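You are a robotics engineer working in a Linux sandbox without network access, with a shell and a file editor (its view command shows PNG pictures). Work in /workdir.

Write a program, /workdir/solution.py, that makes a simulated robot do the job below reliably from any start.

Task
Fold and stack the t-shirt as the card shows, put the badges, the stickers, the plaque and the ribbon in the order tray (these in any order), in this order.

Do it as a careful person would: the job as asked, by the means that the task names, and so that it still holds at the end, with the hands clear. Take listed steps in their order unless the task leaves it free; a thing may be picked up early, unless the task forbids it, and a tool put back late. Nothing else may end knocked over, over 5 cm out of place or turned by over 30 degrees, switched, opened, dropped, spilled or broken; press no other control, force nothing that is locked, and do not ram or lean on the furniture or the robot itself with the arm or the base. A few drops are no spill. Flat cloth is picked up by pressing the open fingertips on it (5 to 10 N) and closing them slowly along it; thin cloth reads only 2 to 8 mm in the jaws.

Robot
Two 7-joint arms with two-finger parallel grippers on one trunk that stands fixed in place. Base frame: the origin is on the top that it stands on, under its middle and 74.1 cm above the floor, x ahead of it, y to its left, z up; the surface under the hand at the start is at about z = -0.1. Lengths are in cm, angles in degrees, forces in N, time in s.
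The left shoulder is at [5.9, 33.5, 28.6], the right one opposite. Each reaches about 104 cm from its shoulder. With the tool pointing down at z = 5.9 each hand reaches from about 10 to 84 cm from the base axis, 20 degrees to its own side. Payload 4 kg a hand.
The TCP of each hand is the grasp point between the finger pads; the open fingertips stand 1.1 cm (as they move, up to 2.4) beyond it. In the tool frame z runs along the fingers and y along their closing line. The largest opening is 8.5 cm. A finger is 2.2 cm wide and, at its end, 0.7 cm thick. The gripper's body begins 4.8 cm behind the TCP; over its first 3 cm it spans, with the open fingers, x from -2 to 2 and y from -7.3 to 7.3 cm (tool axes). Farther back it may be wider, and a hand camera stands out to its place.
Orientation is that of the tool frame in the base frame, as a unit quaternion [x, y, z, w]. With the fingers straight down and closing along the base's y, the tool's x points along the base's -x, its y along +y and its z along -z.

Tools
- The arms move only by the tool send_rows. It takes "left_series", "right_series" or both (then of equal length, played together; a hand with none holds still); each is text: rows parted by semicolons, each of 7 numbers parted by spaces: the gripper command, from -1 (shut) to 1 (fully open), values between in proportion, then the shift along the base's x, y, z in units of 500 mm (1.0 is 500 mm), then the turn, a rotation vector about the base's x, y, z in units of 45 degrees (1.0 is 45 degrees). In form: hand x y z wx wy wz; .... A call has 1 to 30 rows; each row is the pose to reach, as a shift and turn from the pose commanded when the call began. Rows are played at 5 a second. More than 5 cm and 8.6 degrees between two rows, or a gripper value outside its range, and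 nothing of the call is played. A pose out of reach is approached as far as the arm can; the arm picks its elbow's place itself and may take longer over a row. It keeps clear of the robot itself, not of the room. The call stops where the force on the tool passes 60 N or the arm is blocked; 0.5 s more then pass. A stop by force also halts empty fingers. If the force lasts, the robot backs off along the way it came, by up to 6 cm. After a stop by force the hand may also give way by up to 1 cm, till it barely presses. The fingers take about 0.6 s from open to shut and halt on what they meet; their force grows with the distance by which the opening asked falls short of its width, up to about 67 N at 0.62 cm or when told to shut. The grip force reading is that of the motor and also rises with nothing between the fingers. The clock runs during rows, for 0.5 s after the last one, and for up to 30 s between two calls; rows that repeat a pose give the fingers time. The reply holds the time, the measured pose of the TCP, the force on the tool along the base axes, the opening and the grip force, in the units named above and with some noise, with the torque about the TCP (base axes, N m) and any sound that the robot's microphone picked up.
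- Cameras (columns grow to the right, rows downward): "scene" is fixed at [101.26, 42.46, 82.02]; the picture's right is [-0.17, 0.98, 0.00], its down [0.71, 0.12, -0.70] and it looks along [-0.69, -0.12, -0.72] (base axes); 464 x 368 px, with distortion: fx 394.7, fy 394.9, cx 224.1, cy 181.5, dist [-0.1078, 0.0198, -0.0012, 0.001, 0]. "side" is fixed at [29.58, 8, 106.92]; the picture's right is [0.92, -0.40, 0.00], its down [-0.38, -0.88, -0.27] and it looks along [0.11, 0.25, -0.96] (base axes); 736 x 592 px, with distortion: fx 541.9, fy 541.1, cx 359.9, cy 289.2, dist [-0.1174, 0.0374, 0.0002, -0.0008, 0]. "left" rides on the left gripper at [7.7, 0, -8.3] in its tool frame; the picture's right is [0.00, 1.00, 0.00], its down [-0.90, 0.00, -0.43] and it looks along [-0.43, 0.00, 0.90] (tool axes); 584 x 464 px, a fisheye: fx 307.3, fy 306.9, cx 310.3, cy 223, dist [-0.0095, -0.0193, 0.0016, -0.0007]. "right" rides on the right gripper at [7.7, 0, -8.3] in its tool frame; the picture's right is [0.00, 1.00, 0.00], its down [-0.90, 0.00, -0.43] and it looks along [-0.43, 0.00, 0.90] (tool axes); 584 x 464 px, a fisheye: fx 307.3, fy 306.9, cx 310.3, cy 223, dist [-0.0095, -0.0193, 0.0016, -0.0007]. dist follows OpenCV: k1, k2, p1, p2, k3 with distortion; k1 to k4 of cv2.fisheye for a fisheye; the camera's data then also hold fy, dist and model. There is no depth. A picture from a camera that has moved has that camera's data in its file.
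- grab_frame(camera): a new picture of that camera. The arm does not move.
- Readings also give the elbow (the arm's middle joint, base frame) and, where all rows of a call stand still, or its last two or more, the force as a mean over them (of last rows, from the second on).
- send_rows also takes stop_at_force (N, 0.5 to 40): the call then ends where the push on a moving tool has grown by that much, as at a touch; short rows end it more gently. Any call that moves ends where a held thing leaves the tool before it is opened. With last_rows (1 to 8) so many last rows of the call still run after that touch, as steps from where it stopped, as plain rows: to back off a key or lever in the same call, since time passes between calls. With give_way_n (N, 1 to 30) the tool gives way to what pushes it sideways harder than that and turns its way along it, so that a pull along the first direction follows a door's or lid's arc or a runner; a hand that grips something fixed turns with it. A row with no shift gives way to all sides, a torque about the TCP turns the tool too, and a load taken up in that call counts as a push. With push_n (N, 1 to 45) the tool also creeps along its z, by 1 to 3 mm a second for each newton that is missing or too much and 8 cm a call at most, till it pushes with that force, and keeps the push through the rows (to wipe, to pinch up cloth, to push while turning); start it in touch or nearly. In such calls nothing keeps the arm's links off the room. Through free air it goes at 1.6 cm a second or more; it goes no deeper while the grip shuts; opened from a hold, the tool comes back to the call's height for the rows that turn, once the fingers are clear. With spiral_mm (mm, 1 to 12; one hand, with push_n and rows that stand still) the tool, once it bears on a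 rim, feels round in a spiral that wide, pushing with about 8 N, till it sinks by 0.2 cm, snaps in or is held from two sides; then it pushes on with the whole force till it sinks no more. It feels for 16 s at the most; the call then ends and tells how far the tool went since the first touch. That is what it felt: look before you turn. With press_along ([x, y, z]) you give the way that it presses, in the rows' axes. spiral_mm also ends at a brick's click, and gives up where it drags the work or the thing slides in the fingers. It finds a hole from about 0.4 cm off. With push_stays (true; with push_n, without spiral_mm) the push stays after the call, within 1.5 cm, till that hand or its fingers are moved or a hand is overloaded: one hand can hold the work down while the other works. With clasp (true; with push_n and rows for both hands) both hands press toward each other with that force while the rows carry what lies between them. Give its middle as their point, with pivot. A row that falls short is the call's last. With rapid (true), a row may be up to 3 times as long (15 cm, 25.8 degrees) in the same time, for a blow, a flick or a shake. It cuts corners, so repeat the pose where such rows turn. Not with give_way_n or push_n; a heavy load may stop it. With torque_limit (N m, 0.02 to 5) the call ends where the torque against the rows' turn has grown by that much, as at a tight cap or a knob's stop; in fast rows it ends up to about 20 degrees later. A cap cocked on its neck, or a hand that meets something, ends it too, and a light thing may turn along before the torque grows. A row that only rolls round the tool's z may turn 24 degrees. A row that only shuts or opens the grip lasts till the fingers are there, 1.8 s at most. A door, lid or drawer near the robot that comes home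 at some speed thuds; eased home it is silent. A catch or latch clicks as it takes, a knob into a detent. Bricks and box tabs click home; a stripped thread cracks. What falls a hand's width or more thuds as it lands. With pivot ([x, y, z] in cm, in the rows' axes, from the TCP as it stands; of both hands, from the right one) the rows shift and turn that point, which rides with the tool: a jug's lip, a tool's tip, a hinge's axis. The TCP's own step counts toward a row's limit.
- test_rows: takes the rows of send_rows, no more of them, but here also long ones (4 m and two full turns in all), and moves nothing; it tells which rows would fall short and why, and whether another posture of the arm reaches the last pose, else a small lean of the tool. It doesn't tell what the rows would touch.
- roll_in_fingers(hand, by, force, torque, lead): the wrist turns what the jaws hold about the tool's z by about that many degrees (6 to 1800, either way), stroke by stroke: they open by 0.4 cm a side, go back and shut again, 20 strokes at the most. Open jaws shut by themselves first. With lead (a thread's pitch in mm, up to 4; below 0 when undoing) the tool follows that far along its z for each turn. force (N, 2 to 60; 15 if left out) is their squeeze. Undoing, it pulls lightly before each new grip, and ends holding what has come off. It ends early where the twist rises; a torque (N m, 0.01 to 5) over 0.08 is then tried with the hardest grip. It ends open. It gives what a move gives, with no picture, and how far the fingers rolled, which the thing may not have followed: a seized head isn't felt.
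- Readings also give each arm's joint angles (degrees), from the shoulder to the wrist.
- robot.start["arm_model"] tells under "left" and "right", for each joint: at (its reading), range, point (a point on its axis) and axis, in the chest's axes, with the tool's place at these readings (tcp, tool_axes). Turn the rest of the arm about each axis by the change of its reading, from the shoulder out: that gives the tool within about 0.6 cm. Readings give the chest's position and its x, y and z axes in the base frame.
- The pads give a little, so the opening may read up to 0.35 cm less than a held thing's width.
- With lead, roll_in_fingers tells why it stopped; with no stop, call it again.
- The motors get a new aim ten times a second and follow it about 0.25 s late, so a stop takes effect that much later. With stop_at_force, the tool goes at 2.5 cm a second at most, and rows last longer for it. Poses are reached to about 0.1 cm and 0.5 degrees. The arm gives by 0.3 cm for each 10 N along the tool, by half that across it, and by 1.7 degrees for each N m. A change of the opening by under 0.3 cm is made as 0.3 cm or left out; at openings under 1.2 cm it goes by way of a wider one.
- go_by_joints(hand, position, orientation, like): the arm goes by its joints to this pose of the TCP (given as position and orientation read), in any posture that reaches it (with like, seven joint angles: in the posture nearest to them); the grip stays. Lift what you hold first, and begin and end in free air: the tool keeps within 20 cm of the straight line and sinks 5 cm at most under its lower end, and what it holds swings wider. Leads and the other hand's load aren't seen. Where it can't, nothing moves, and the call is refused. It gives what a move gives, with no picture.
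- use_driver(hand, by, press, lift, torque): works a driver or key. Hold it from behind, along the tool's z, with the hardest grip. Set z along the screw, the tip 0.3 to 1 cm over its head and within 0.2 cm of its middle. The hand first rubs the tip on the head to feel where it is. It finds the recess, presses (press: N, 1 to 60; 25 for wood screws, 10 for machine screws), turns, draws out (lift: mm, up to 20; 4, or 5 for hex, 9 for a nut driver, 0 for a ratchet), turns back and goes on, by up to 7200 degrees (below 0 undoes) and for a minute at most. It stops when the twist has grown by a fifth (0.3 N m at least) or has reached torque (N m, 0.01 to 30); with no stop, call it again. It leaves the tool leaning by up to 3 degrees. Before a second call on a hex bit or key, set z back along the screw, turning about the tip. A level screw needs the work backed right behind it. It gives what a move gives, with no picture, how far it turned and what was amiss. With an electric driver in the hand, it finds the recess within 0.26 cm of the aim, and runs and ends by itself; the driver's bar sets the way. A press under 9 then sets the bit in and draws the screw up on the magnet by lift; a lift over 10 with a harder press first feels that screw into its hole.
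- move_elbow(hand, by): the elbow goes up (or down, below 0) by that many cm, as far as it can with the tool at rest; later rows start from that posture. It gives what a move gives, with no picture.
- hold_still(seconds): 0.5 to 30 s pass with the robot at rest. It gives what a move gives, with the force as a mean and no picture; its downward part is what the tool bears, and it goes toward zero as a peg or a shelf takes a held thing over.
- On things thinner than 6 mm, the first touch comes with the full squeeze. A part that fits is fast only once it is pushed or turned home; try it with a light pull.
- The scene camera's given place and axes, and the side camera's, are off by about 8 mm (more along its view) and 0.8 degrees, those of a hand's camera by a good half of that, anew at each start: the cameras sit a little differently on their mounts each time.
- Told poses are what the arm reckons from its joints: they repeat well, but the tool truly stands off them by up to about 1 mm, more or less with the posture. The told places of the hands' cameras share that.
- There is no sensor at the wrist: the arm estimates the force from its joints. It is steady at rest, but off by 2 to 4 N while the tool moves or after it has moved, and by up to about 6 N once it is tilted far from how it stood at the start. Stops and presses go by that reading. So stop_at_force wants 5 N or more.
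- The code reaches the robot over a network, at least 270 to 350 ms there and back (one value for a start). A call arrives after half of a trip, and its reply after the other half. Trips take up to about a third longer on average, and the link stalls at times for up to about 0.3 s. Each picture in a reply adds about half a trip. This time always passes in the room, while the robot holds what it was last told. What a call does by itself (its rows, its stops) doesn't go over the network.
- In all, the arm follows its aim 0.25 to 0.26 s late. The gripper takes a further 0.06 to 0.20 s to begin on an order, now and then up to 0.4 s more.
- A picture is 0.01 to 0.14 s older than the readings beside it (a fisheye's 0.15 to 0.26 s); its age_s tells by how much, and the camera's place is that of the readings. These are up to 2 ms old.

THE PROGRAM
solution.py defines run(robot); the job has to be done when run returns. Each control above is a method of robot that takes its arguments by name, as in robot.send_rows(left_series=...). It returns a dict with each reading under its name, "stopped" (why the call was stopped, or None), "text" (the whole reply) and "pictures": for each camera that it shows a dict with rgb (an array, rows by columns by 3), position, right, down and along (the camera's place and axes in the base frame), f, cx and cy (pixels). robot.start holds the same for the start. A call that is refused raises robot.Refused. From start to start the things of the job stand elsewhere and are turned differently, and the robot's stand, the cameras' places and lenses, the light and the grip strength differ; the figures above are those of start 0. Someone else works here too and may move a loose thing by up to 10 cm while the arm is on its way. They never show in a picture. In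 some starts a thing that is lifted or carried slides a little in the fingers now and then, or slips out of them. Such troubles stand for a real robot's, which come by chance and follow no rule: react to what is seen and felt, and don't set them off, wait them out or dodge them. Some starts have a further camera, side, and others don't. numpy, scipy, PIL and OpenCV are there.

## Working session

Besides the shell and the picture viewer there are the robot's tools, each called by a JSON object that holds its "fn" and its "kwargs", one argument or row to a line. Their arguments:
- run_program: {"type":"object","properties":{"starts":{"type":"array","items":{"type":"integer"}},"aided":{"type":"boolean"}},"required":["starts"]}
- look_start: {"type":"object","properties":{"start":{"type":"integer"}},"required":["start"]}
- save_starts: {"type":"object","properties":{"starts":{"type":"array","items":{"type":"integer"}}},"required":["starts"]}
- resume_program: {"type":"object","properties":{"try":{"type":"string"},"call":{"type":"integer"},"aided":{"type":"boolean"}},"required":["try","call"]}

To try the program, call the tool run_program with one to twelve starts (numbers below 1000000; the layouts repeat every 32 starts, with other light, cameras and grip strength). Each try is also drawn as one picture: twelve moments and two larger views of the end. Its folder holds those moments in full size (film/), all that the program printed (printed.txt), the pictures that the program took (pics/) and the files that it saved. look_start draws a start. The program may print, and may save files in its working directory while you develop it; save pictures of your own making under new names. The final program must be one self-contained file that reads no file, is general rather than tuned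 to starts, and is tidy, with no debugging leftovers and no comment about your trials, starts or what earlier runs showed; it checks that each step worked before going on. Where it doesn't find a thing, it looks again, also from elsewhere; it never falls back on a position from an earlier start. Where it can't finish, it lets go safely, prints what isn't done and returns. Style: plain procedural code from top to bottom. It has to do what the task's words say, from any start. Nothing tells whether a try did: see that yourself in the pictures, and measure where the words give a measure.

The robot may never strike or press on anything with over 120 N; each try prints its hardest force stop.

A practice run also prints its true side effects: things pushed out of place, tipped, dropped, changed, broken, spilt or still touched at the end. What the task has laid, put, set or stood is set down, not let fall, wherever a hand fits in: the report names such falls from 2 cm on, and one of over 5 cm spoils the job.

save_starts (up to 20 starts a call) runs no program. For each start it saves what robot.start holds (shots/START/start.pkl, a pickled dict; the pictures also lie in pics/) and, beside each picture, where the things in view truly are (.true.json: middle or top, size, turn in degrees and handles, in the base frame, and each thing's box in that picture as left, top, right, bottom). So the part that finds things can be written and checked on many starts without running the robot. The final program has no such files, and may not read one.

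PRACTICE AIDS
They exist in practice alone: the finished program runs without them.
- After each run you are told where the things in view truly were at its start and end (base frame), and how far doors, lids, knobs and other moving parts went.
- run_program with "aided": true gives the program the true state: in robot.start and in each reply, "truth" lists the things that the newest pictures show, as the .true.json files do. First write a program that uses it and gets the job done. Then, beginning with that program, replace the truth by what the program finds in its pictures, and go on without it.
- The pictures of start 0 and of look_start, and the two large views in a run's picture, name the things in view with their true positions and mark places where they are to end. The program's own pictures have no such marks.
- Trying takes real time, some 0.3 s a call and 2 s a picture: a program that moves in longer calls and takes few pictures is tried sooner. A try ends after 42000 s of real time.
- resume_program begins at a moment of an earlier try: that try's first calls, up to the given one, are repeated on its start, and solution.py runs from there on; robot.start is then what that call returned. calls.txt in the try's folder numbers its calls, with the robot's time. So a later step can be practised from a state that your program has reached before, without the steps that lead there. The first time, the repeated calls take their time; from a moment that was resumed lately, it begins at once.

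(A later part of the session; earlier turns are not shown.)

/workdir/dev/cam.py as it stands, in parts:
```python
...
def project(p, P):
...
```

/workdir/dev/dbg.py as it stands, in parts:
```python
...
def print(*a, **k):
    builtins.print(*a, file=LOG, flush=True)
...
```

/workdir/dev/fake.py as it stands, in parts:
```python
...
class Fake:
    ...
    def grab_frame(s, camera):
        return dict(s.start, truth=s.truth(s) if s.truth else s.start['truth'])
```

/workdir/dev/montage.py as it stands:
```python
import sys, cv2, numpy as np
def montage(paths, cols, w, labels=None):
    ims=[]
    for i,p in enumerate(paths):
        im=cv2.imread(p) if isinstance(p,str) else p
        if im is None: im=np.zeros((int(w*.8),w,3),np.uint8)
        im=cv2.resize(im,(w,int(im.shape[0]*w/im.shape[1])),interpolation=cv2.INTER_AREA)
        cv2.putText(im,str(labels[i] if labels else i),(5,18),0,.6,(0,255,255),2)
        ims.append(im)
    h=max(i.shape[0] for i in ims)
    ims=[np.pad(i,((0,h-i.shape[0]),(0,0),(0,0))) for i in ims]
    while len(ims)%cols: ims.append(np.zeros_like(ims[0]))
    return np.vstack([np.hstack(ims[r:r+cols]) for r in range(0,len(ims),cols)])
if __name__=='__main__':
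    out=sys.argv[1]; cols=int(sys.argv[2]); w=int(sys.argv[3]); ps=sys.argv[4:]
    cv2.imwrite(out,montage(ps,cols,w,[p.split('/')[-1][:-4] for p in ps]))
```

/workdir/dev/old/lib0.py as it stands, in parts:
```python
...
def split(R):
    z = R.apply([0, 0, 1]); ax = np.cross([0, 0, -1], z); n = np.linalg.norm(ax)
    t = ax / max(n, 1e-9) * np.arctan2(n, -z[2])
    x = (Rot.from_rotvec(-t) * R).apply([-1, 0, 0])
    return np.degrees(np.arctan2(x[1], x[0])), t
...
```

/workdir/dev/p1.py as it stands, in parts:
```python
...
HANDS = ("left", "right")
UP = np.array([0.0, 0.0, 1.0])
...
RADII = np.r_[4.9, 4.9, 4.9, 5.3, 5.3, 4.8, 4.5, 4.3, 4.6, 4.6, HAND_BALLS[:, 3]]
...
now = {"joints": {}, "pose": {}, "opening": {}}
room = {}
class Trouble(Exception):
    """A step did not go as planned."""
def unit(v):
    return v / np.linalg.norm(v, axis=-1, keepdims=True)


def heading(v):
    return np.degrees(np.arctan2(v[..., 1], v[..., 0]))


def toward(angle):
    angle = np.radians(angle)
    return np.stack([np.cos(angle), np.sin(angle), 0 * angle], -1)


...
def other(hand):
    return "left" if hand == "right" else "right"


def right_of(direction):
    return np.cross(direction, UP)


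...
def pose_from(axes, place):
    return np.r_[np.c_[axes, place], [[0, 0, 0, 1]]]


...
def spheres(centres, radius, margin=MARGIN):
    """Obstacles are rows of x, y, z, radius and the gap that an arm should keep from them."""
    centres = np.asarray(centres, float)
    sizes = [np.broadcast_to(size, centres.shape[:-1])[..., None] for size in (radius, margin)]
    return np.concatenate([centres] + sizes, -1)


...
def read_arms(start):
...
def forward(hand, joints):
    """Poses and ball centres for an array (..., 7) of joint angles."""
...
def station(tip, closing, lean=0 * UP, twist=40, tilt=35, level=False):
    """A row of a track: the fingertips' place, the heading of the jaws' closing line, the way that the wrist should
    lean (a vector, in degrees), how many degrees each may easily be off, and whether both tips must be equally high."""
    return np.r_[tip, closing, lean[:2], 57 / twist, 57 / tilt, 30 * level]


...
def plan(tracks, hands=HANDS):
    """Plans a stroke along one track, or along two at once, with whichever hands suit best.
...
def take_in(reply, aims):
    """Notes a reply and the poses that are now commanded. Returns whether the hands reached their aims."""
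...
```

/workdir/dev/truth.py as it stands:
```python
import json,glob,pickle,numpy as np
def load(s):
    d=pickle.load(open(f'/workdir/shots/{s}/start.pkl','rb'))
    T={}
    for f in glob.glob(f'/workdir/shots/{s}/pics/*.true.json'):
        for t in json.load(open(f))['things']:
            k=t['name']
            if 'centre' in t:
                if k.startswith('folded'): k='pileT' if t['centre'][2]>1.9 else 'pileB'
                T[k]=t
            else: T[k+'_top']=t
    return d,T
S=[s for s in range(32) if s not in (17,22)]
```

View /workdir/dev/a.png

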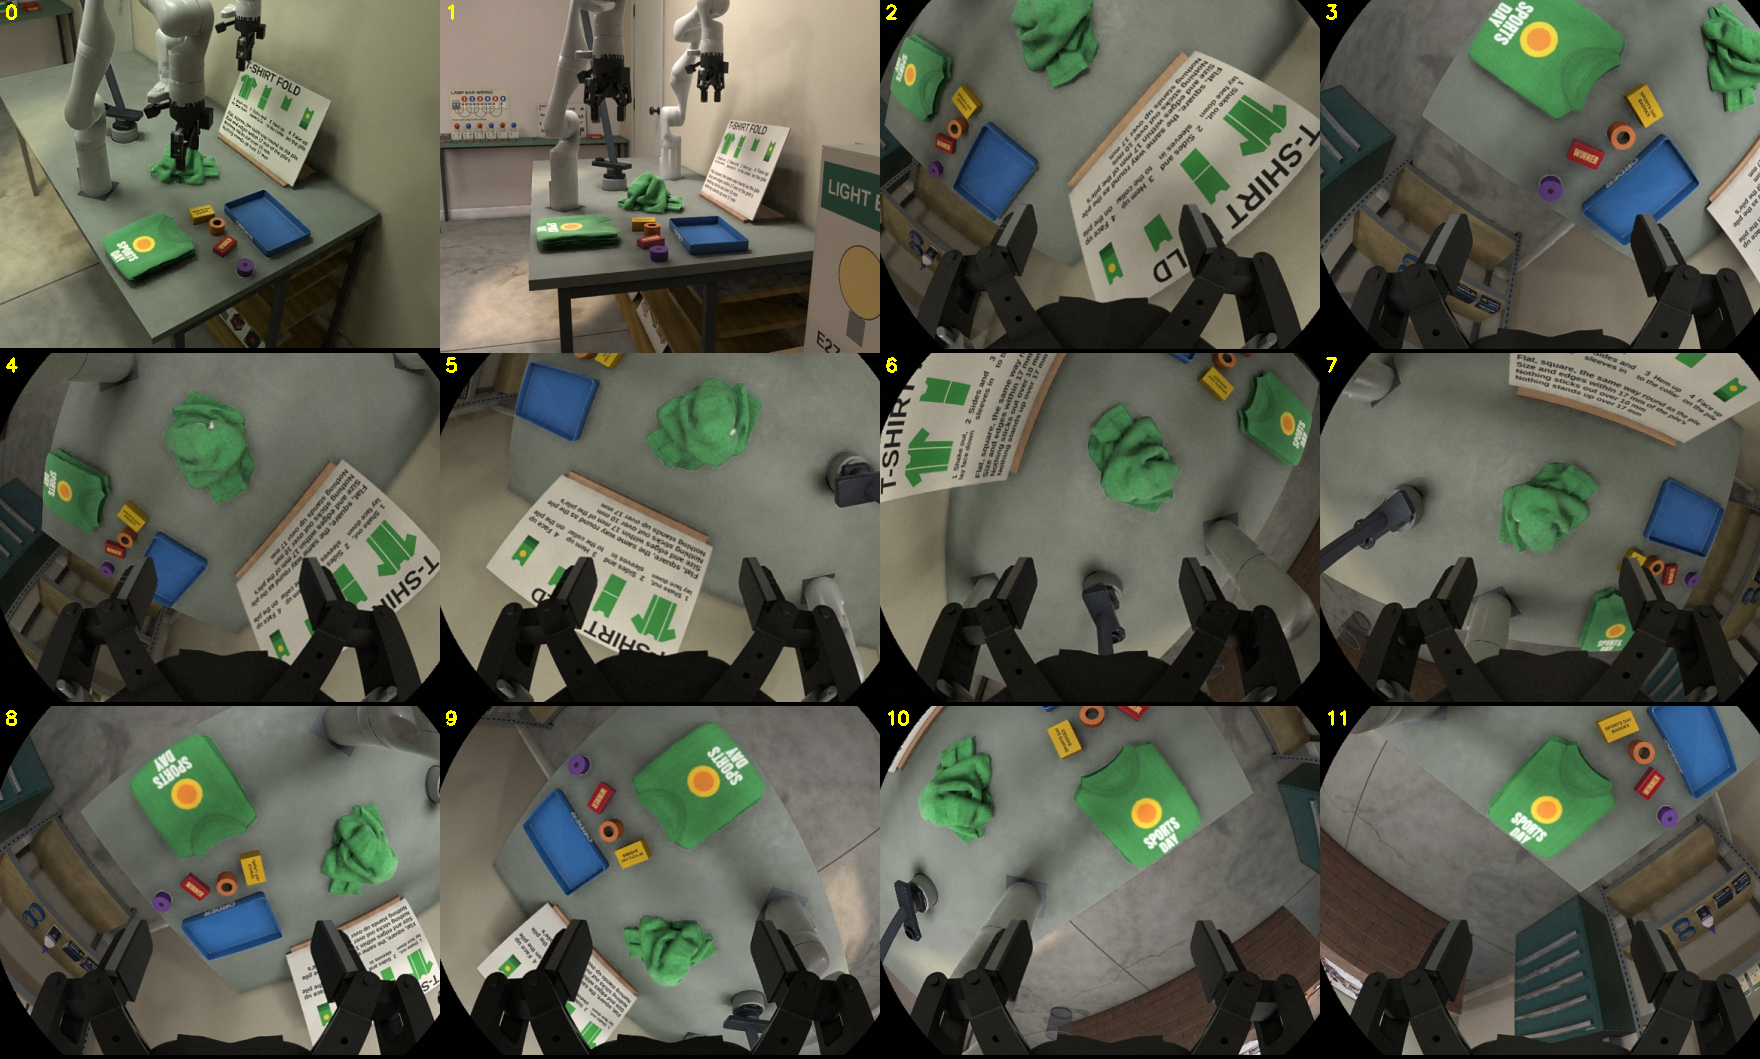

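View /workdir/dev/b.png

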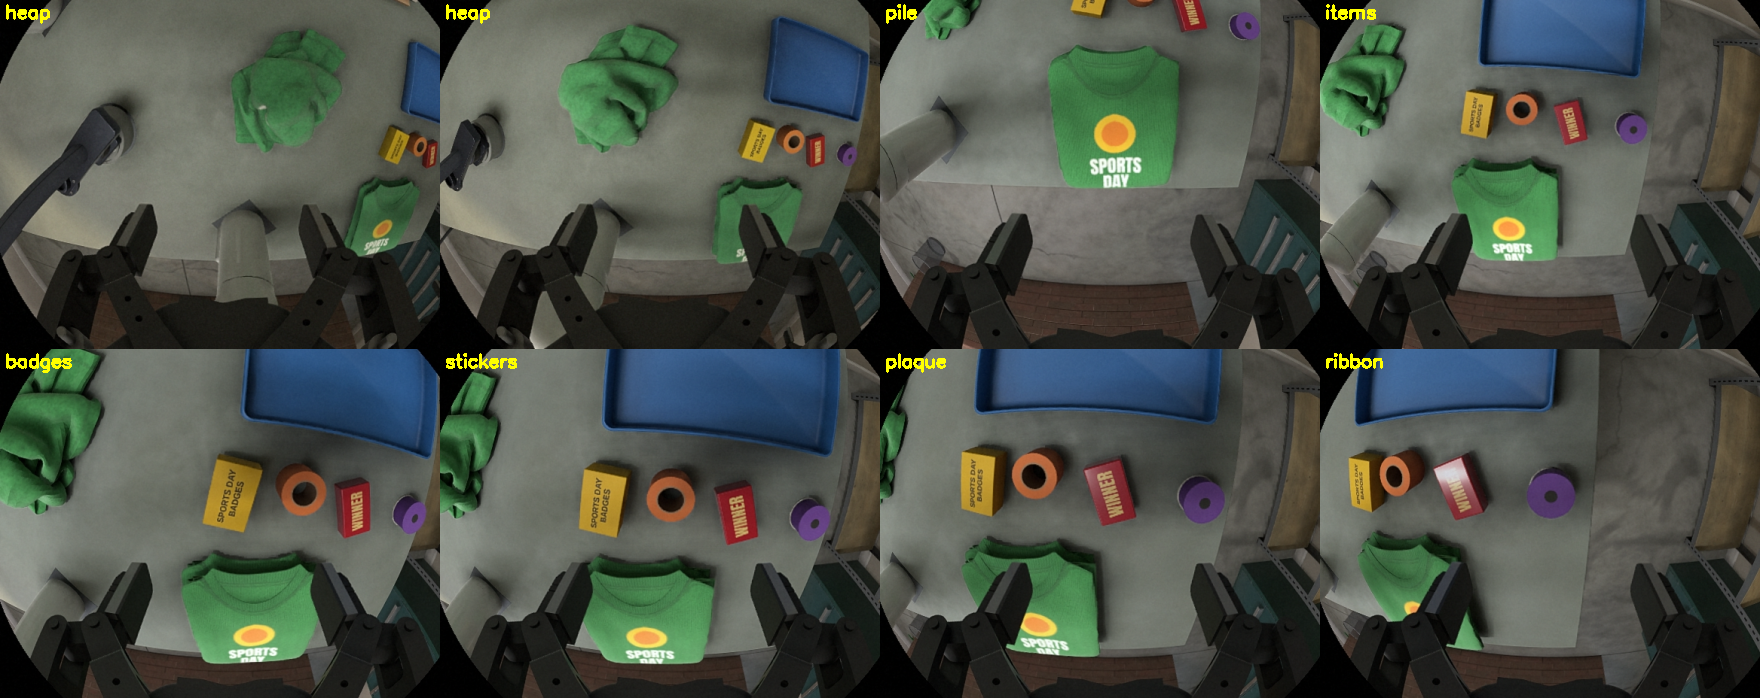

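```bash
cd /workdir/dev; cat > t2.py <<'EOF'
from truth import *
from cam import *
import glob
np.set_printoptions(precision=1,suppress=True,linewidth=200)
R={}
def add(p,T):
    hsv=cv2.cvtColor(cv2.GaussianBlur(p['rgb'],(0,0),.8),cv2.COLOR_RGB2HSV)
    for k in ('badges','stickers','plaque','ribbon','order tray','green t-shirt','pileT','table'):
        if k=='table':
            c=np.array(T['green t-shirt']['centre']); c[2]=-.4; a=np.linspace(0,6.3,60); P=c+14*np.c_[np.cos(a),np.sin(a),0*a]
        elif k not in T: continue
        else:
            t=T[k]; c=np.array(t['centre']); a=np.linspace(0,6.3,60)
            if 'foot_top_z' in t and k!='order tray': c[2]=t['foot_top_z'][1]-.5
            P=c+{'order tray':5,'green t-shirt':4,'pileT':6}.get(k,1.4)*np.c_[np.cos(a),np.sin(a),0*a]
        u,v=project(p,P)
        if u.min()<15 or u.max()>570 or v.min()<3 or v.max()>255: continue
        x=hsv[v.astype(int),u.astype(int)].astype(float); x[:,0]=(x[:,0]+20)%180-20
        R.setdefault(k,[]).append(np.median(x,0))
for s in S:
    d,T=load(s)
    for h in('left','right'): add(d['pictures'][h],T)
    print(s,np.array(d['left_position']),np.array(d['right_position']),*[(T[k]['size'],T[k]['tilt']) for k in ('badges','stickers','plaque','ribbon') if k in T])
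for f in glob.glob('../data/011_*/data.pkl'):
    D=pickle.load(open(f,'rb')); T=load(int(f.split('start')[1].split('/')[0]))[1]
    for k in D:
        if k!='start':
            for p in D[k]: add(p,T)
for k,v in R.items(): print(k,len(v),*np.percentile(v,[0,3,50,97,100],axis=0).T)
EOF
python3 t2.py
```

```text
0 [35.2 51.8 34.1] [37.   6.7 24.2] ([6.3, 4.0, 2.6], 0) ([4.3, 4.1, 3.5], 0) ([7.3, 4.3, 1.9], 0) ([4.4, 4.4, 2.5], 0)
1 [45.8 -4.  37.2] [ 44.2 -52.8  32.8] ([6.6, 4.3, 3.0], 0) ([4.5, 4.2, 3.3], 0) ([6.3, 3.7, 2.1], 0) ([4.6, 4.6, 2.7], 0)
2 [45.6 -6.  36.9] [ 42.8 -54.   36. ] ([6.3, 4.1, 3.0], 0) ([5.0, 4.7, 3.4], 0) ([6.3, 3.7, 1.9], 0) ([4.6, 4.6, 2.5], 0)
3 [46.  -0.6 36.4] [ 38.7 -49.4  34. ] ([6.6, 4.2, 2.8], 0) ([4.4, 4.2, 3.0], 0) ([6.4, 3.8, 1.9], 0) ([4.3, 4.3, 2.6], 0)
4 [45.3 -8.  33.7] [ 42.1 -62.3  29.5] ([6.0, 3.9, 2.7], 0) ([4.3, 4.1, 3.4], 0) ([7.1, 4.1, 1.9], 0) ([4.4, 4.4, 2.6], 0)
5 [45.7 -5.  37. ] [ 39.3 -45.5  34. ] ([6.1, 3.9, 3.0], 0) ([4.4, 4.2, 3.3], 0) ([6.8, 4.0, 1.9], 0) ([4.1, 4.1, 2.6], 0)
6 [45.9 -3.2 37. ] [ 40.  -48.2  31.8] ([6.1, 4.0, 2.9], 0) ([4.9, 4.6, 3.4], 0) ([6.5, 3.8, 2.2], 0) ([4.6, 4.6, 2.4], 0)
7 [45.3 -7.9 33.6] [ 37.4 -50.4  32.9] ([6.7, 4.3, 2.8], 0) ([4.4, 4.1, 3.0], 0) ([6.3, 3.7, 2.1], 0) ([4.6, 4.6, 2.6], 0)
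8 [45.9 -0.8 36.9] [ 35.  -52.1  35.2] ([6.3, 4.1, 2.7], 0) ([4.9, 4.7, 3.3], 0) ([6.9, 4.1, 2.1], 0) ([4.1, 4.1, 2.6], 0)
9 [45.4 -7.4 37.1] [ 47.6 -58.4  27.4] ([6.7, 4.4, 2.8], 0) ([4.9, 4.7, 3.4], 0) ([7.1, 4.2, 2.1], 0) ([4.6, 4.6, 2.6], 0)
10 [45.9 -1.1 37.2] [ 44.4 -60.4  29.7] ([6.4, 4.2, 2.7], 0) ([4.4, 4.1, 3.0], 0) ([7.2, 4.2, 2.1], 0) ([4.2, 4.2, 2.7], 0)
11 [54.3 -3.1 29.6] [ 43.2 -47.1  26.7] ([6.8, 4.4, 2.8], 0) ([4.8, 4.6, 3.0], 0) ([7.3, 4.3, 1.9], 0) ([4.8, 4.8, 2.7], 0)
12 [46.  -1.1 36.3] [ 44.9 -50.8  28.7] ([6.5, 4.2, 2.8], 0) ([4.5, 4.3, 3.0], 0) ([6.4, 3.7, 1.9], 0) ([4.7, 4.7, 2.7], 0)
13 [45.9 -2.3 37. ] [ 41.2 -47.3  32.6] ([6.3, 4.1, 2.8], 0) ([4.6, 4.3, 3.3], 0) ([6.4, 3.8, 2.1], 0) ([4.3, 4.3, 2.8], 0)
14 [45.8 -4.3 37.2] [ 39.6 -44.8  30.9] ([6.8, 4.4, 2.6], 0) ([5.0, 4.7, 3.2], 0) ([6.5, 3.8, 2.1], 0) ([4.3, 4.3, 2.8], 0)
15 [45.8 -4.  37. ] [ 36.6 -56.4  36.8] ([6.5, 4.2, 2.8], 0) ([4.6, 4.4, 3.4], 0) ([7.1, 4.2, 2.1], 0) ([4.7, 4.7, 2.7], 0)
16 [45.9 -2.7 37. ] [ 41.5 -63.4  32.6] ([6.4, 4.1, 2.7], 0) ([4.8, 4.6, 3.2], 0) ([6.5, 3.8, 1.9], 0) ([4.6, 4.6, 2.8], 0)
18 [45.8 -4.4 37. ] [ 20.8 -78.1  28.3] ([6.9, 4.5, 2.7], 0) ([4.7, 4.4, 3.0], 0) ([6.3, 3.7, 2.1], 0) ([4.2, 4.2, 2.5], 0)
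19 [45.2 -8.2 36.1] [ 43.3 -49.   34. ] ([6.6, 4.2, 2.7], 0) ([4.4, 4.1, 3.2], 0) ([7.0, 4.1, 2.1], 0) ([4.5, 4.5, 2.5], 0)
20 [46.  -0.3 36.7] [ 47.  -58.8  27.6] ([6.1, 3.9, 2.9], 0) ([4.3, 4.0, 3.1], 0) ([7.2, 4.2, 2.0], 0) ([4.2, 4.2, 2.4], 0)
21 [45.7 -4.3 36.4] [ 47.3 -53.9  33.8] ([6.5, 4.2, 2.8], 0) ([4.5, 4.3, 3.4], 0) ([7.2, 4.2, 2.0], 0) ([4.2, 4.2, 2.8], 0)
23 [46.  -0.8 36.7] [ 40.2 -52.   30.5] ([6.3, 4.1, 3.0], 0) ([4.7, 4.5, 3.4], 0) ([6.9, 4.0, 2.1], 0) ([4.6, 4.6, 2.4], 0)
24 [45.9 -2.8 36.3] [ 41.6 -56.4  34.1] ([6.9, 4.5, 2.9], 0) ([4.5, 4.3, 3.2], 0) ([6.4, 3.7, 2.1], 0) ([4.3, 4.3, 2.7], 0)
25 [46.  -1.  36.7] [ 20.9 -78.2  28.2] ([6.5, 4.2, 2.9], 0) ([4.6, 4.4, 3.5], 0) ([7.0, 4.1, 2.1], 0) ([4.3, 4.3, 2.6], 0)
26 [40.4 51.7 29.5] [37.6  1.4 27.5] ([6.6, 4.2, 3.0], 0) ([4.9, 4.6, 3.3], 0) ([7.0, 4.1, 2.1], 0) ([4.3, 4.3, 2.6], 0)
27 [45.5 -6.2 36.6] [ 39.4 -53.4  33.6] ([6.1, 4.0, 2.6], 0) ([4.6, 4.4, 3.3], 0) ([6.6, 3.9, 2.2], 0) ([4.5, 4.5, 2.6], 0)
28 [45.5 -6.6 36.4] [ 38.1 -49.8  34.1] ([6.6, 4.3, 3.0], 0) ([4.8, 4.6, 3.1], 0) ([6.3, 3.7, 2.1], 0) ([4.2, 4.2, 2.5], 0)
29 [45.1 -8.7 27.1] [ 45.9 -47.9  33.7] ([6.8, 4.4, 2.7], 0) ([4.3, 4.1, 3.0], 0) ([6.5, 3.8, 1.9], 0) ([4.2, 4.2, 2.7], 0)
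30 [45.5 -6.3 36.5] [ 46.3 -57.   29.9] ([6.7, 4.3, 2.9], 0) ([4.6, 4.4, 3.3], 0) ([7.3, 4.3, 1.9], 0) ([4.1, 4.1, 2.6], 0)
31 [45.5 -6.9 37.1] [ 44.5 -51.2  28.2] ([6.9, 4.5, 2.9], 0) ([4.4, 4.2, 3.0], 0) ([6.8, 4.0, 1.9], 0) ([4.2, 4.2, 2.6], 0)
badges 184 [19. 20. 25. 30. 31.] [115.  128.2 180.2 216.  238. ] [123.  142.2 208.2 253.  254. ]
plaque 153 [-1.   0.   7.  12.7 25. ] [ 17.5 115.2 182.  246.2 250. ] [107.  133.8 184.5 250.4 253.5]
order tray 60 [103. 104. 109. 114. 114.] [ 94.  104.  150.  180.8 190. ] [116.  120.6 162.2 218.8 229. ]
green t-shirt 131 [56. 57. 64. 70. 71.] [ 87.  106.5 122.5 143.6 150.5] [ 65.5  74.7 128.  172.5 189. ]
stickers 179 [ 8. 10. 14. 17. 19.] [133.5 137.2 175.  219.3 235. ] [ 67.  115.3 189.5 240.3 246.5]
ribbon 133 [129. 132. 137. 145. 148.] [ 75.  101.  123.5 139.  142. ] [ 67.   88.6 141.  191.  195. ]
pileT 110 [53. 57. 65. 70. 70.] [ 84.   97.3 121.  138.  148. ] [ 89.   97.5 136.8 181.3 194.5]
table 71 [-10.    5.4  45.   98.   98. ] [ 6.   7.  18.  38.9 42. ] [104.  110.  165.  216.6 247. ]
```

```bash
cd /workdir/dev; cat > t3.py <<'EOF'
from truth import *
from cam import *
import glob
from montage import montage
np.set_printoptions(precision=1,suppress=True,linewidth=200)
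ims=[];acc=[]
for s in S:
    d,T=load(s)
    for h in('left','right'): acc.append(d['pictures'][h]['rgb'].max(2)); 
    if s<6: print({k:v for k,v in d['pictures']['left'].items() if k!='rgb'})
acc=np.array(acc); m=(acc<45).mean(0)
cv2.imwrite('a.png',(m*255).astype('uint8'))
L=[]
for f in sorted(glob.glob('../data/011_*/data.pkl')):
    D=pickle.load(open(f,'rb'))
    if 'items' in D:
        ims.append(D['items'][0]['rgb'][40:270,130:470,::-1].copy()); L.append(f.split('start')[1].split('/')[0])
        for k in (0,1):
            ims.append(D['heap'][k]['rgb'][0:270,100:500,::-1].copy()); L.append('')
cv2.imwrite('b.png',montage(ims,6,290,L))
EOF
python3 t3.py
```

```text
{'position': array([27.6, 52. , 42.5]), 'right': array([-0.,  1., -0.]), 'down': array([0.9, 0. , 0.4]), 'along': array([ 0.4,  0. , -0.9]), 'f': 307.3, 'cx': 310.3, 'cy': 223.0, 'fy': 306.9, 'dist': array([-0., -0.,  0., -0.]), 'model': 'fisheye', 'age_s': 0.24}
{'position': array([38.1, -3.8, 45.6]), 'right': array([-0.,  1.,  0.]), 'down': array([0.9, 0. , 0.4]), 'along': array([ 0.4,  0. , -0.9]), 'f': 307.3, 'cx': 310.3, 'cy': 223.0, 'fy': 306.9, 'dist': array([-0., -0.,  0., -0.]), 'model': 'fisheye', 'age_s': 0.257}
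{'position': array([37.9, -5.9, 45.3]), 'right': array([-0.,  1., -0.]), 'down': array([0.9, 0. , 0.4]), 'along': array([ 0.4, -0. , -0.9]), 'f': 307.3, 'cx': 310.3, 'cy': 223.0, 'fy': 306.9, 'dist': array([-0., -0.,  0., -0.]), 'model': 'fisheye', 'age_s': 0.182}
{'position': array([38.2, -0.4, 44.8]), 'right': array([0., 1., 0.]), 'down': array([ 0.9, -0. ,  0.4]), 'along': array([ 0.4, -0. , -0.9]), 'f': 307.3, 'cx': 310.3, 'cy': 223.0, 'fy': 306.9, 'dist': array([-0., -0.,  0., -0.]), 'model': 'fisheye', 'age_s': 0.168}
{'position': array([37.6, -7.9, 42.1]), 'right': array([-0.,  1., -0.]), 'down': array([0.9, 0. , 0.4]), 'along': array([ 0.4, -0. , -0.9]), 'f': 307.3, 'cx': 310.3, 'cy': 223.0, 'fy': 306.9, 'dist': array([-0., -0.,  0., -0.]), 'model': 'fisheye', 'age_s': 0.197}
{'position': array([38. , -4.9, 45.4]), 'right': array([-0.,  1.,  0.]), 'down': array([0.9, 0. , 0.4]), 'along': array([ 0.4,  0. , -0.9]), 'f': 307.3, 'cx': 310.3, 'cy': 223.0, 'fy': 306.9, 'dist': array([-0., -0.,  0., -0.]), 'model': 'fisheye', 'age_s': 0.177}
```

View /workdir/dev/a.png

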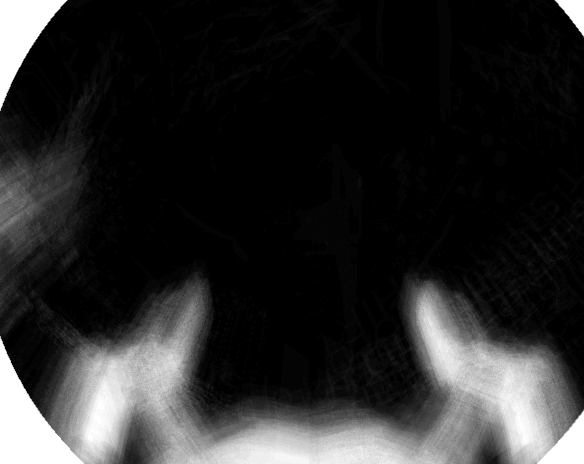

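View /workdir/dev/b.png

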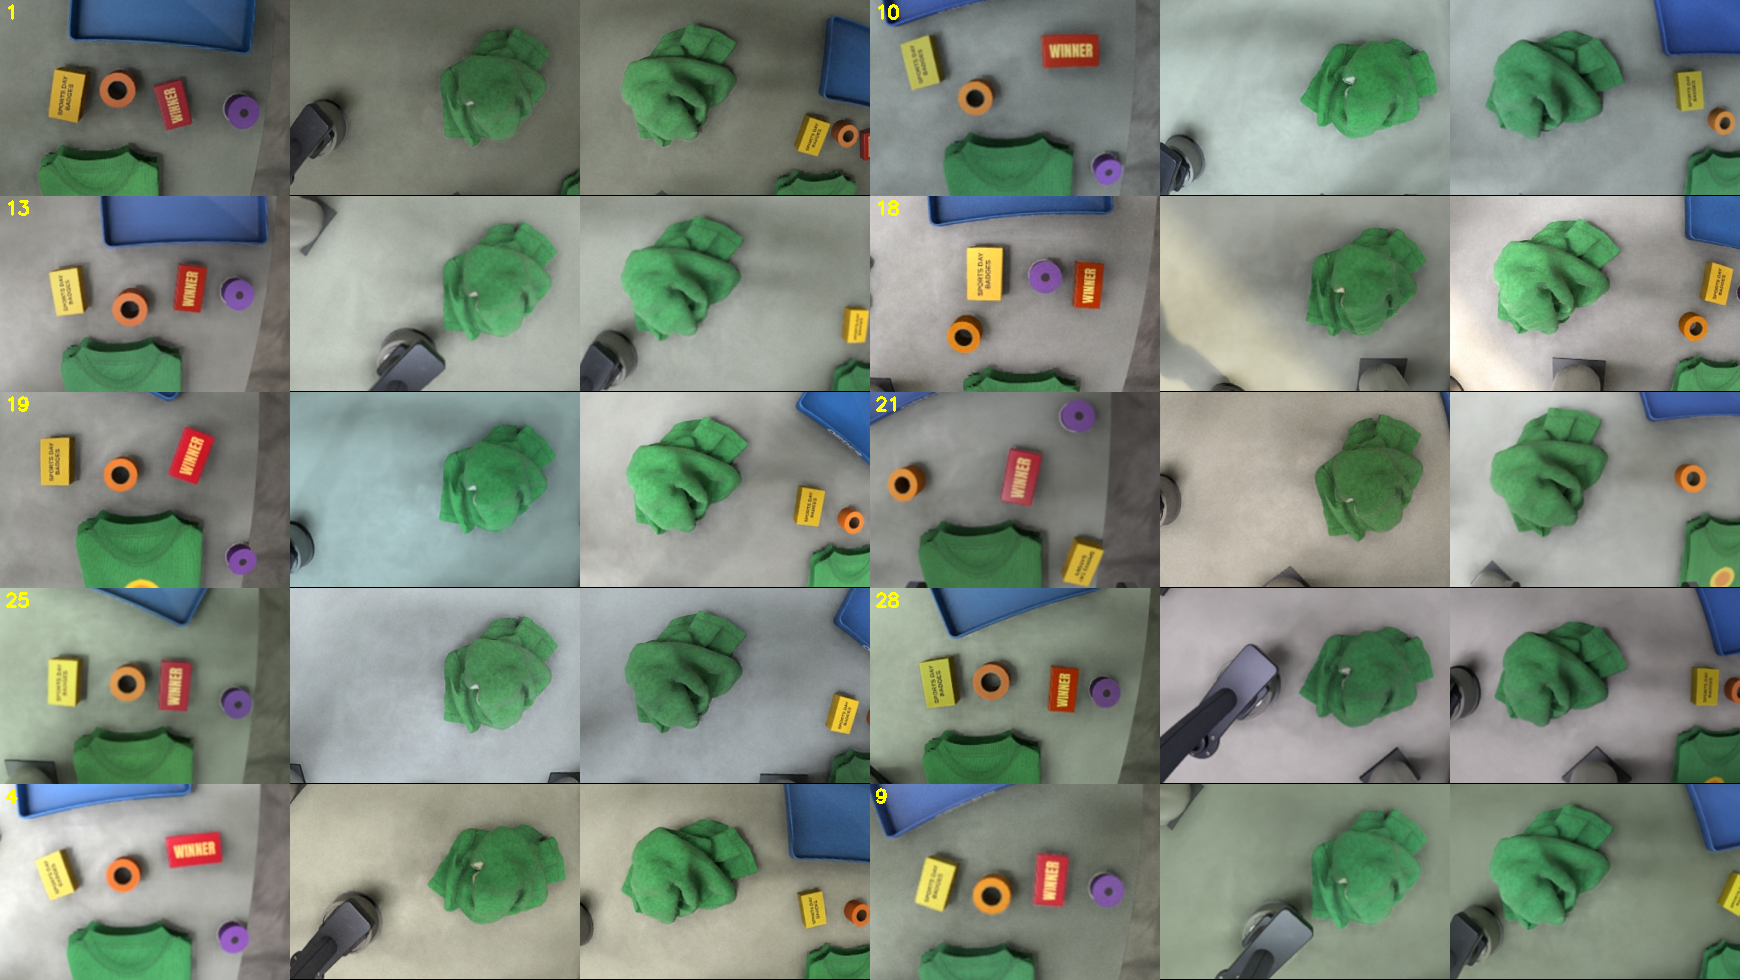

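```bash
cd /workdir/dev; cat > p2.py <<'EOF'

# ---------------------------------------------------------------- seeing

HUES = {"plaque": (-30, 13), "stickers": (14, 38), "badges": (39, 70), "cloth": (95, 165), "tray": (195, 240), "ribbon": (252, 305)}
ITEMS = ("badges", "stickers", "plaque", "ribbon")
mounts = {hand: np.eye(4) for hand in HANDS}


def view_of(picture, hand):
    """A hand camera's picture with its colours evened out and a mask of what the robot itself does not hide."""
    f, cx, cy = picture["f"], picture["cx"], picture["cy"]
    rows, columns = np.indices(picture["rgb"].shape[:2])
    across, down = np.abs(columns - cx) / f, (rows - cy) / f
    fingers = down > np.where(across < 0.27, 0.52, np.maximum(0.1, 0.55 * across - 0.13))
    view = {"hand": hand, "lens": np.array([[f, 0, cx], [0, picture["fy"], cy], [0, 0, 1]]), "dist": np.array(picture["dist"], float),
            "told": pose_from(np.c_[picture["right"], picture["down"], picture["along"]], picture["position"]),
            "grey": cv2.cvtColor(picture["rgb"], cv2.COLOR_RGB2GRAY), "clear": np.uint8((np.hypot(across, down) < 1.02) & ~fingers)}
    own, others = (spheres(forward(h, now["joints"][h])[1], RADII) for h in (hand, other(hand)))
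    balls = np.r_[own[:10], others, room["obstacles"]["robot"]]
    sizes = f * (balls[:, 3] + 1.5) / np.linalg.norm(balls[:, :3] - picture["position"], axis=1)
    for (column, row), size in zip(pixels_of(view, balls[:, :3]), sizes):
        cv2.circle(view["clear"], (int(column), int(row)), int(size), 0, -1)
    rgb = cv2.GaussianBlur(picture["rgb"].astype(np.float32), (0, 0), 0.7)
    for dull in (0.33, 0.2):
        plain = (view["clear"] > 0) & (cv2.cvtColor(rgb, cv2.COLOR_RGB2HSV)[..., 1] < dull)
        rgb *= 128 / np.median(np.r_[rgb[plain], [[128] * 3]], axis=0)
    view["hsv"] = cv2.cvtColor(rgb, cv2.COLOR_RGB2HSV)
    return view


def snap(robot, hand):
    return view_of(robot.grab_frame(camera=hand)["pictures"][hand], hand)


def pixels_of(view, points):
    camera = view["told"] @ mounts[view["hand"]]
    local = (points - camera[:3, 3]) @ camera[:3, :3]
    reach = np.linalg.norm(local[..., :2], axis=-1, keepdims=True) + 1e-9
    angle = np.arctan2(reach, local[..., 2:])
    bent = np.where(angle < 1.3, angle * np.polyval(np.r_[view["dist"][::-1], 1], angle ** 2), 100)
    return local[..., :2] * bent / reach * view["lens"].diagonal()[:2] + view["lens"][:2, 2]


def coloured(view, kind):
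    hue, saturation, value = np.moveaxis(view["hsv"], -1, 0)
    low, high = HUES[kind]
    return ((hue - low) % 360 <= high - low) & (saturation > (0.42 if high < 90 else 0.28)) & (value > 25)


def grid_about(middle, forwards, half, cell):
    """A level square of points; its first index runs along forwards, its second to the right of that."""
    steps = np.arange(-half, half, cell) + cell / 2
    return middle + steps[:, None, None] * forwards + steps[:, None] * right_of(forwards)


def shares(views, grid, kinds):
    """For each kind of colour and each point: the share of the views that see the point and show that colour there."""
    seen, shown = 0.0, 0.0
    for view in views:
        pixels = pixels_of(view, grid).astype(np.float32)
        sample = lambda mask: cv2.remap(np.float32(mask * view["clear"]), pixels, None, cv2.INTER_LINEAR)
        seen = seen + sample(1)
        shown = shown + np.array([sample(coloured(view, kind)) for kind in kinds])
    return shown / np.maximum(seen, 1 + len(views) / 8)


def matched_rays(views):
    """For the marks that two views have in common: the numbers of both views and the rays in each camera's axes."""
    sift, matcher, marks = cv2.SIFT_create(900, contrastThreshold=0.025), cv2.BFMatcher(), []
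    for number, view in enumerate(views):
        keys, looks = sift.detectAndCompute(view["grey"], view["clear"])
        if len(keys) > 5:
            pixels = np.array([[key.pt for key in keys]]) - 0.25
            flat = cv2.fisheye.undistortPoints(pixels, view["lens"], view["dist"])[0]
            marks.append((number, unit(np.c_[flat, np.ones(len(flat))]), looks))
    numbers, rays = [], []
    for (i, rays_i, looks_i), (j, rays_j, looks_j) in itertools.combinations(marks, 2):
        for best, second in matcher.knnMatch(looks_i, looks_j, k=2):
            if best.distance < 0.75 * second.distance:
                numbers.append((i, j))
                rays.append((rays_i[best.queryIdx], rays_j[best.trainIdx]))
    if len(rays) < 50:
        raise Trouble("the pictures have too little in common")
    return np.array(numbers), np.array(rays)


def crossings(views, numbers, rays):
    """Where pairs of rays come closest, by what angle (radians) they miss, and whether they cross at a good angle."""
    cameras = np.array([view["told"] @ mounts[view["hand"]] for view in views])[numbers]
    a, b = np.einsum("nkij,nkj->kni", cameras[..., :3, :3], rays)
    base, normal = cameras[:, 1, :3, 3] - cameras[:, 0, :3, 3], np.cross(a, b)
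    sine = np.linalg.norm(normal, axis=1)
    depth_a, depth_b = ((np.cross(base, ray) * normal).sum(1) / sine ** 2 for ray in (b, a))
    miss = (base * normal).sum(1) / np.linalg.norm(np.c_[np.cross(base, a), np.cross(base, b)], axis=1)
    return cameras[:, 0, :3, 3] + depth_a[:, None] * a, miss, (np.minimum(depth_a, depth_b) > 12) & (sine > 0.12)


def calibrate(views):
    """Finds how the cameras truly sit on the hands. Returns the places of the marks that the views have in common."""
    numbers, rays = matched_rays(views)

    def misses(errors):
        for hand, error in zip(HANDS, errors.reshape(2, 6)):
            mounts[hand] = pose_from(Rotation.from_rotvec(error[:3], degrees=True).as_matrix(), error[3:])
        miss = crossings(views, numbers, rays)[1] / tolerance
        return np.r_[miss / np.hypot(1, miss), errors]

    errors = np.zeros(12)
    for tolerance in (0.02, 0.006, 0.002):
        errors = optimize.least_squares(misses, errors).x
    misses(errors)
    print('errors', np.round(errors, 2).tolist())
    points, miss, sound = crossings(views, numbers, rays)
    print(len(miss), (np.abs(miss) < 0.003).sum(), np.median(np.abs(miss)) * 307)
    return points[sound & (np.abs(miss) < 0.003)]
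EOF
cat > off.py <<'EOF'
# offline helpers
import glob,time,sys
exec(open('/workdir/dev/p1.py').read()); exec(open('/workdir/dev/p2.py').read())
from truth import load,S,pickle
from montage import montage
np.set_printoptions(precision=1,suppress=True,linewidth=200)
S11=[0,1,4,9,10,13,18,19,21,25,26,28]
def mk(p):
    h=p['hand']; M=p['pose']; z=M[:3,2]
    st=plan([[station(M[:3,3],heading(M[:3,1]),np.degrees(-z),5,5)]],[h]); now['joints'][h]=st['joints'][h][0]
    v=view_of(p,h); v['rgb']=p['rgb']; return v
def load11(s):
    D=pickle.load(open(f'/workdir/data/011_start{s}/data.pkl','rb')); T=load(s)[1]
    read_arms(D['start']); now['pose']={}; take_in(D['start'],{})
    V={'survey':[dict(view_of(D['start']['pictures'][h],h),rgb=D['start']['pictures'][h]['rgb']) for h in HANDS]}
    mk(D['survey'][4])
    for k in D:
        if k!='start': V[k]=V.get(k,[])+[mk(p) for p in D[k]]
    room['table']=T['badges']['foot_top_z'][0]
    return V,T
def orth(v,g): return cv2.remap(v['rgb'],pixels_of(v,g).astype('f'),None,cv2.INTER_LINEAR)[::-1,:,::-1].copy()
EOF
cat > t4.py <<'EOF'
exec(open('off.py').read())
ims=[];C={}
COL=np.array([[0,0,255],[0,128,255],[0,255,255],[0,200,0],[255,100,0],[255,0,200]])
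for s in S11:
    V,T=load11(s); t=time.time(); P=calibrate(V['survey']); print(s,len(P),'%.1fs'%(time.time()-t))
    C[s]=(V,T,P,dict(mounts),room['table'])
    g=grid_about(np.array([30,0,1.5]),toward(0),90,.5)
    sh=shares(V['survey'],g,HUES)
    im=np.clip(np.einsum('kij,kc->ijc',sh,COL),0,255).astype('uint8')[::-1].copy()
    for p in P[P[:,2]>5]: cv2.circle(im,(int((90-p[1])*2),int((120-p[0])*2)),1,(255,255,255),-1)
    ims.append(im[40:290])
pickle.dump(C,open('/tmp/C.pkl','wb'))
cv2.imwrite('a.png',montage(ims,4,430,S11))
EOF
python3 t4.py
```

```text
errors [-0.31, 0.04, 0.21, -0.29, -0.44, 1.36, 0.09, 0.19, 0.08, -0.01, -0.12, 0.18]
1933 1067 0.5550559843310812
0 855 0.8s
errors [-0.19, 0.05, -0.01, 0.23, 0.04, -1.17, 0.08, 0.27, -0.27, 0.23, -0.24, 0.66]
2803 1798 0.36853077670028744
1 1602 0.8s
errors [0.03, -0.01, -0.32, -0.32, -0.11, 0.17, 0.09, -0.16, -0.14, 0.3, -0.23, 0.07]
2650 1761 0.32035938673765435
4 1505 0.7s
errors [0.49, 0.14, 0.07, 0.06, 0.12, 1.18, 0.36, 0.29, -0.23, 0.36, -0.17, -0.35]
3056 2109 0.2937337494476713
9 1897 0.8s
errors [0.13, -0.22, -0.07, -0.81, 0.33, -0.13, -0.23, 0.51, 0.04, 0.16, 0.07, 1.0]
2378 1538 0.30927783101135614
10 1409 0.8s
errors [-0.07, 0.02, -0.04, -0.03, 0.03, 0.5, -0.3, -0.01, 0.01, -0.18, -0.09, -0.1]
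3359 2360 0.27665378024173976
13 1944 0.9s
errors [-0.24, 0.24, 0.05, 0.07, 0.07, -0.71, -0.18, 0.33, -0.02, 0.26, 0.04, 0.21]
2063 1228 0.3846928797998957
18 1195 0.7s
errors [0.14, 0.54, -0.04, -0.57, 0.09, -0.56, -0.26, -0.22, 0.07, -0.03, -0.09, -0.03]
2935 1998 0.27483621502067834
19 1672 0.9s
errors [0.26, -0.53, 0.44, -0.42, 0.06, -0.09, -0.17, 0.12, 0.15, 0.24, 0.59, 0.33]
2592 1585 0.3651092702794044
21 1381 0.8s
errors [0.19, 0.01, -0.41, -0.25, 0.05, 0.18, 0.38, -0.1, 0.2, 0.55, 0.24, -0.95]
1932 1101 0.5522419937206356
25 1031 0.7s
errors [-0.74, -0.02, 0.12, -0.3, 0.63, -0.12, -0.13, 0.4, -0.34, -0.07, -0.27, -0.43]
1631 948 0.5333739101694469
26 808 0.7s
errors [0.19, 0.0, -0.5, -0.45, 0.1, 0.08, -0.2, -0.35, -0.03, 0.26, -0.09, -0.2]
3357 2198 0.2632385503808326
28 1894 1.0s
```

View /workdir/dev/a.png

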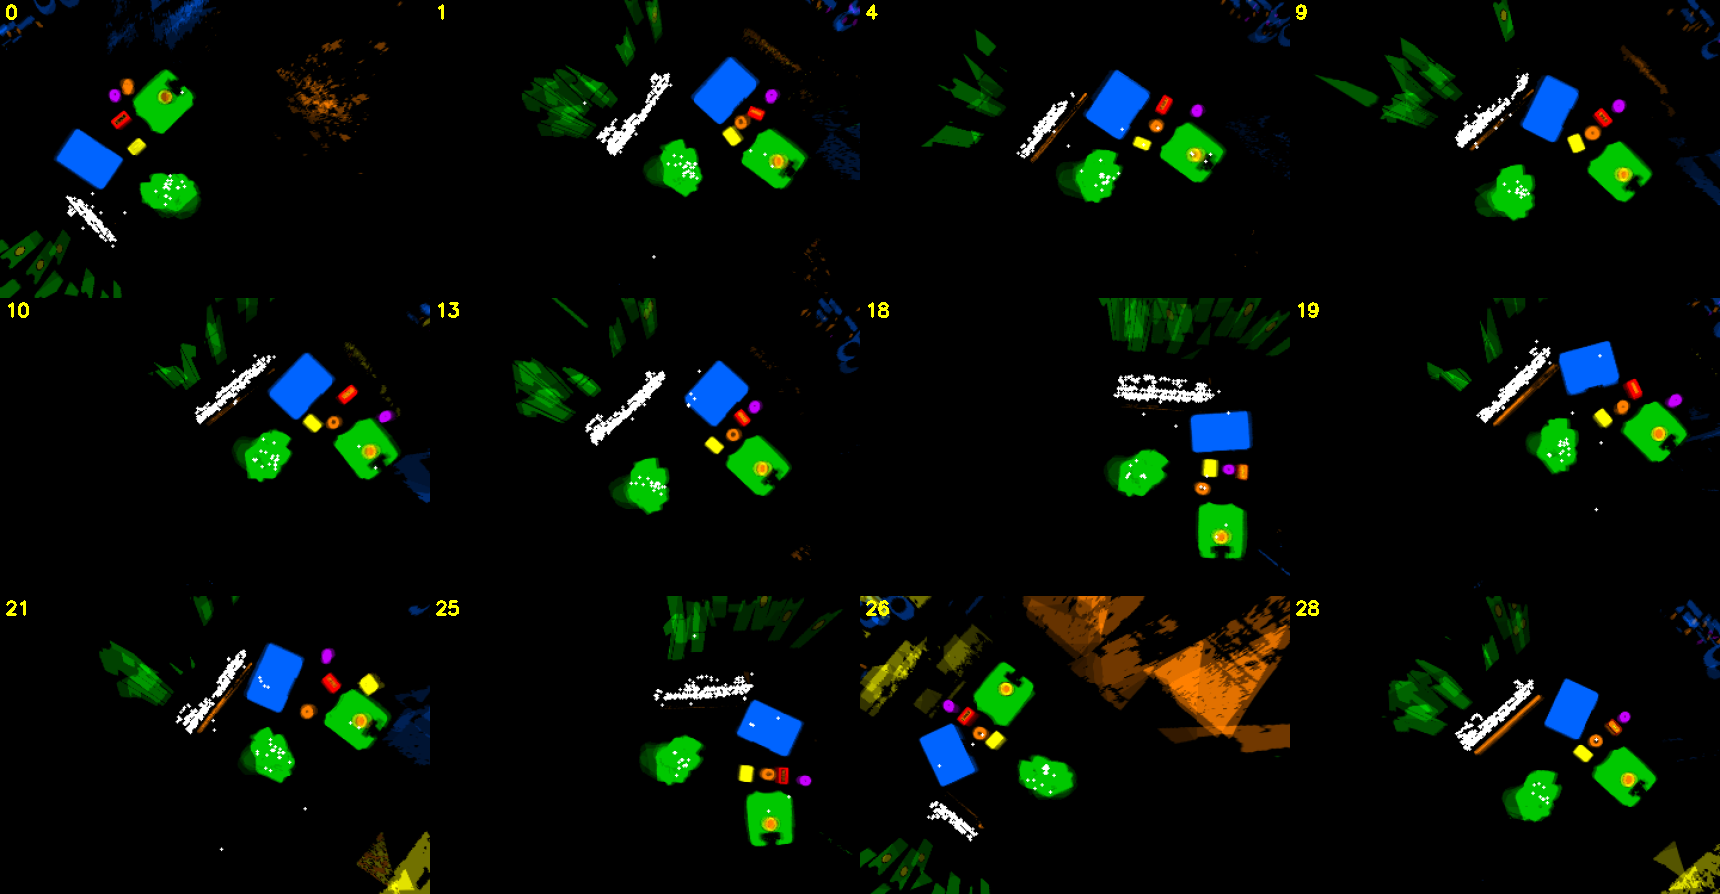

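```bash
cd /workdir/dev; cat > t5.py <<'EOF'
exec(open('off.py').read())
C=pickle.load(open('/tmp/C.pkl','rb'))
def errs(V,T):
    E={h:[] for h in HANDS}
    for v in sum(V.values(),[]):
        for k,name in (('badges','badges'),('ribbon','ribbon'),('tray','order tray')):
            if name not in T: continue
            t=T[name]; c=np.array(t['centre']); a=toward(np.array(t['yaw'])); b=right_of(a); sz=np.array(t['size'])/2
            if k!='ribbon': P=np.array([c+i*a*sz[0]+j*b*sz[1]+l*UP*sz[2] for i in(-1,1) for j in(-1,1) for l in(-1,1)])
            else: P=np.concatenate([c+toward(np.arange(0,360,20))*sz[0]+l*UP*sz[2] for l in(-1,1)])
            px=pixels_of(v,P); 
            if px.min()<8 or px[:,0].max()>575 or px[:,1].max()>455: continue
            m=np.zeros((464,584),'uint8'); cv2.fillConvexPoly(m,cv2.convexHull(px.astype('i')),1); m=cv2.dilate(m,np.ones((17,17)))
            if (m&(1-v['clear'])).any(): continue
            col=np.uint8(coloured(v,k))&m; n,lab,st,_=cv2.connectedComponentsWithStats(col)
            if n<2: continue
            q=np.argwhere(lab==1+st[1:,4].argmax())[:,::-1]
            cen=lambda p:(lambda M:np.array([M['m10'],M['m01']])/M['m00'])(cv2.moments(cv2.convexHull(p.astype('f'))))
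            if k=='tray': E[v['hand']].append((cen(q)-cen(px))/307*np.linalg.norm(c-v['told'][:3,3]))
    return ['%.2f(%d)'%(np.median(np.linalg.norm(E[h],axis=1)),len(E[h])) if E[h] else '-' for h in HANDS]
for s,(V,T,P,M,z) in C.items():
    mounts.update({h:np.eye(4) for h in HANDS}); a=errs(V,T); mounts.update(M); 
    t=T['pileT']; near=np.linalg.norm((P-t['centre'])[:,:2],axis=1)<8
    t2=T['badges']; n2=np.linalg.norm((P-t2['centre'])[:,:2],axis=1)<2
    print(s,a,errs(V,T),'pile top %.2f vs %.1f'%(np.median(P[near,2]),t['top_z']),'badge %.2f vs %.1f'%(np.median(P[n2,2]),t2['foot_top_z'][1]),'table %.2f'%np.median(P[np.abs(P[:,2])<1.2,2]),(np.abs(P[:,2])<1.2).sum(),z)
EOF
python3 t5.py
```

```text
0 ['0.52(5)', '0.30(1)'] ['0.25(5)', '0.33(1)'] pile top 3.16 vs 4.0 badge 2.46 vs 2.6 table 0.48 44 -0.1
1 ['-', '0.73(1)'] ['0.36(2)', '-'] pile top 3.13 vs 4.1 badge 2.74 vs 3.0 table 0.67 32 0.0
4 ['0.43(2)', '-'] ['0.32(2)', '-'] pile top 3.33 vs 3.9 badge 2.65 vs 2.5 table 0.39 88 -0.2
9 ['0.65(3)', '-'] ['0.22(3)', '-'] pile top 3.24 vs 3.9 badge 2.52 vs 2.7 table 0.60 48 -0.2
10 ['1.01(2)', '0.70(1)'] ['0.42(2)', '0.43(1)'] pile top 3.48 vs 4.0 badge 2.79 vs 2.7 table 0.59 58 0.0
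13 ['-', '0.17(1)'] ['-', '0.27(1)'] pile top 3.10 vs 3.8 badge 2.45 vs 2.4 table 0.39 79 -0.3
18 ['-', '0.64(2)'] ['-', '0.09(3)'] pile top 3.28 vs 3.7 badge 2.67 vs 2.3 table 0.20 48 -0.4
19 ['-', '-'] ['-', '-'] pile top 2.43 vs 3.3 badge 1.83 vs 1.9 table 0.17 114 -0.8
21 ['-', '-'] ['-', '-'] pile top 3.14 vs 4.0 badge 2.41 vs 2.8 table 0.47 73 -0.1
25 ['-', '0.61(2)'] ['-', '0.23(3)'] pile top 2.94 vs 3.5 badge 2.38 vs 2.4 table 0.14 70 -0.5
26 ['1.24(4)', '0.50(1)'] ['0.27(4)', '0.34(1)'] pile top 2.43 vs 3.3 badge 2.12 vs 2.3 table 0.25 114 -0.7
28 ['0.58(1)', '-'] ['0.49(1)', '-'] pile top 2.56 vs 3.2 badge 2.24 vs 2.1 table 0.09 100 -0.9
```

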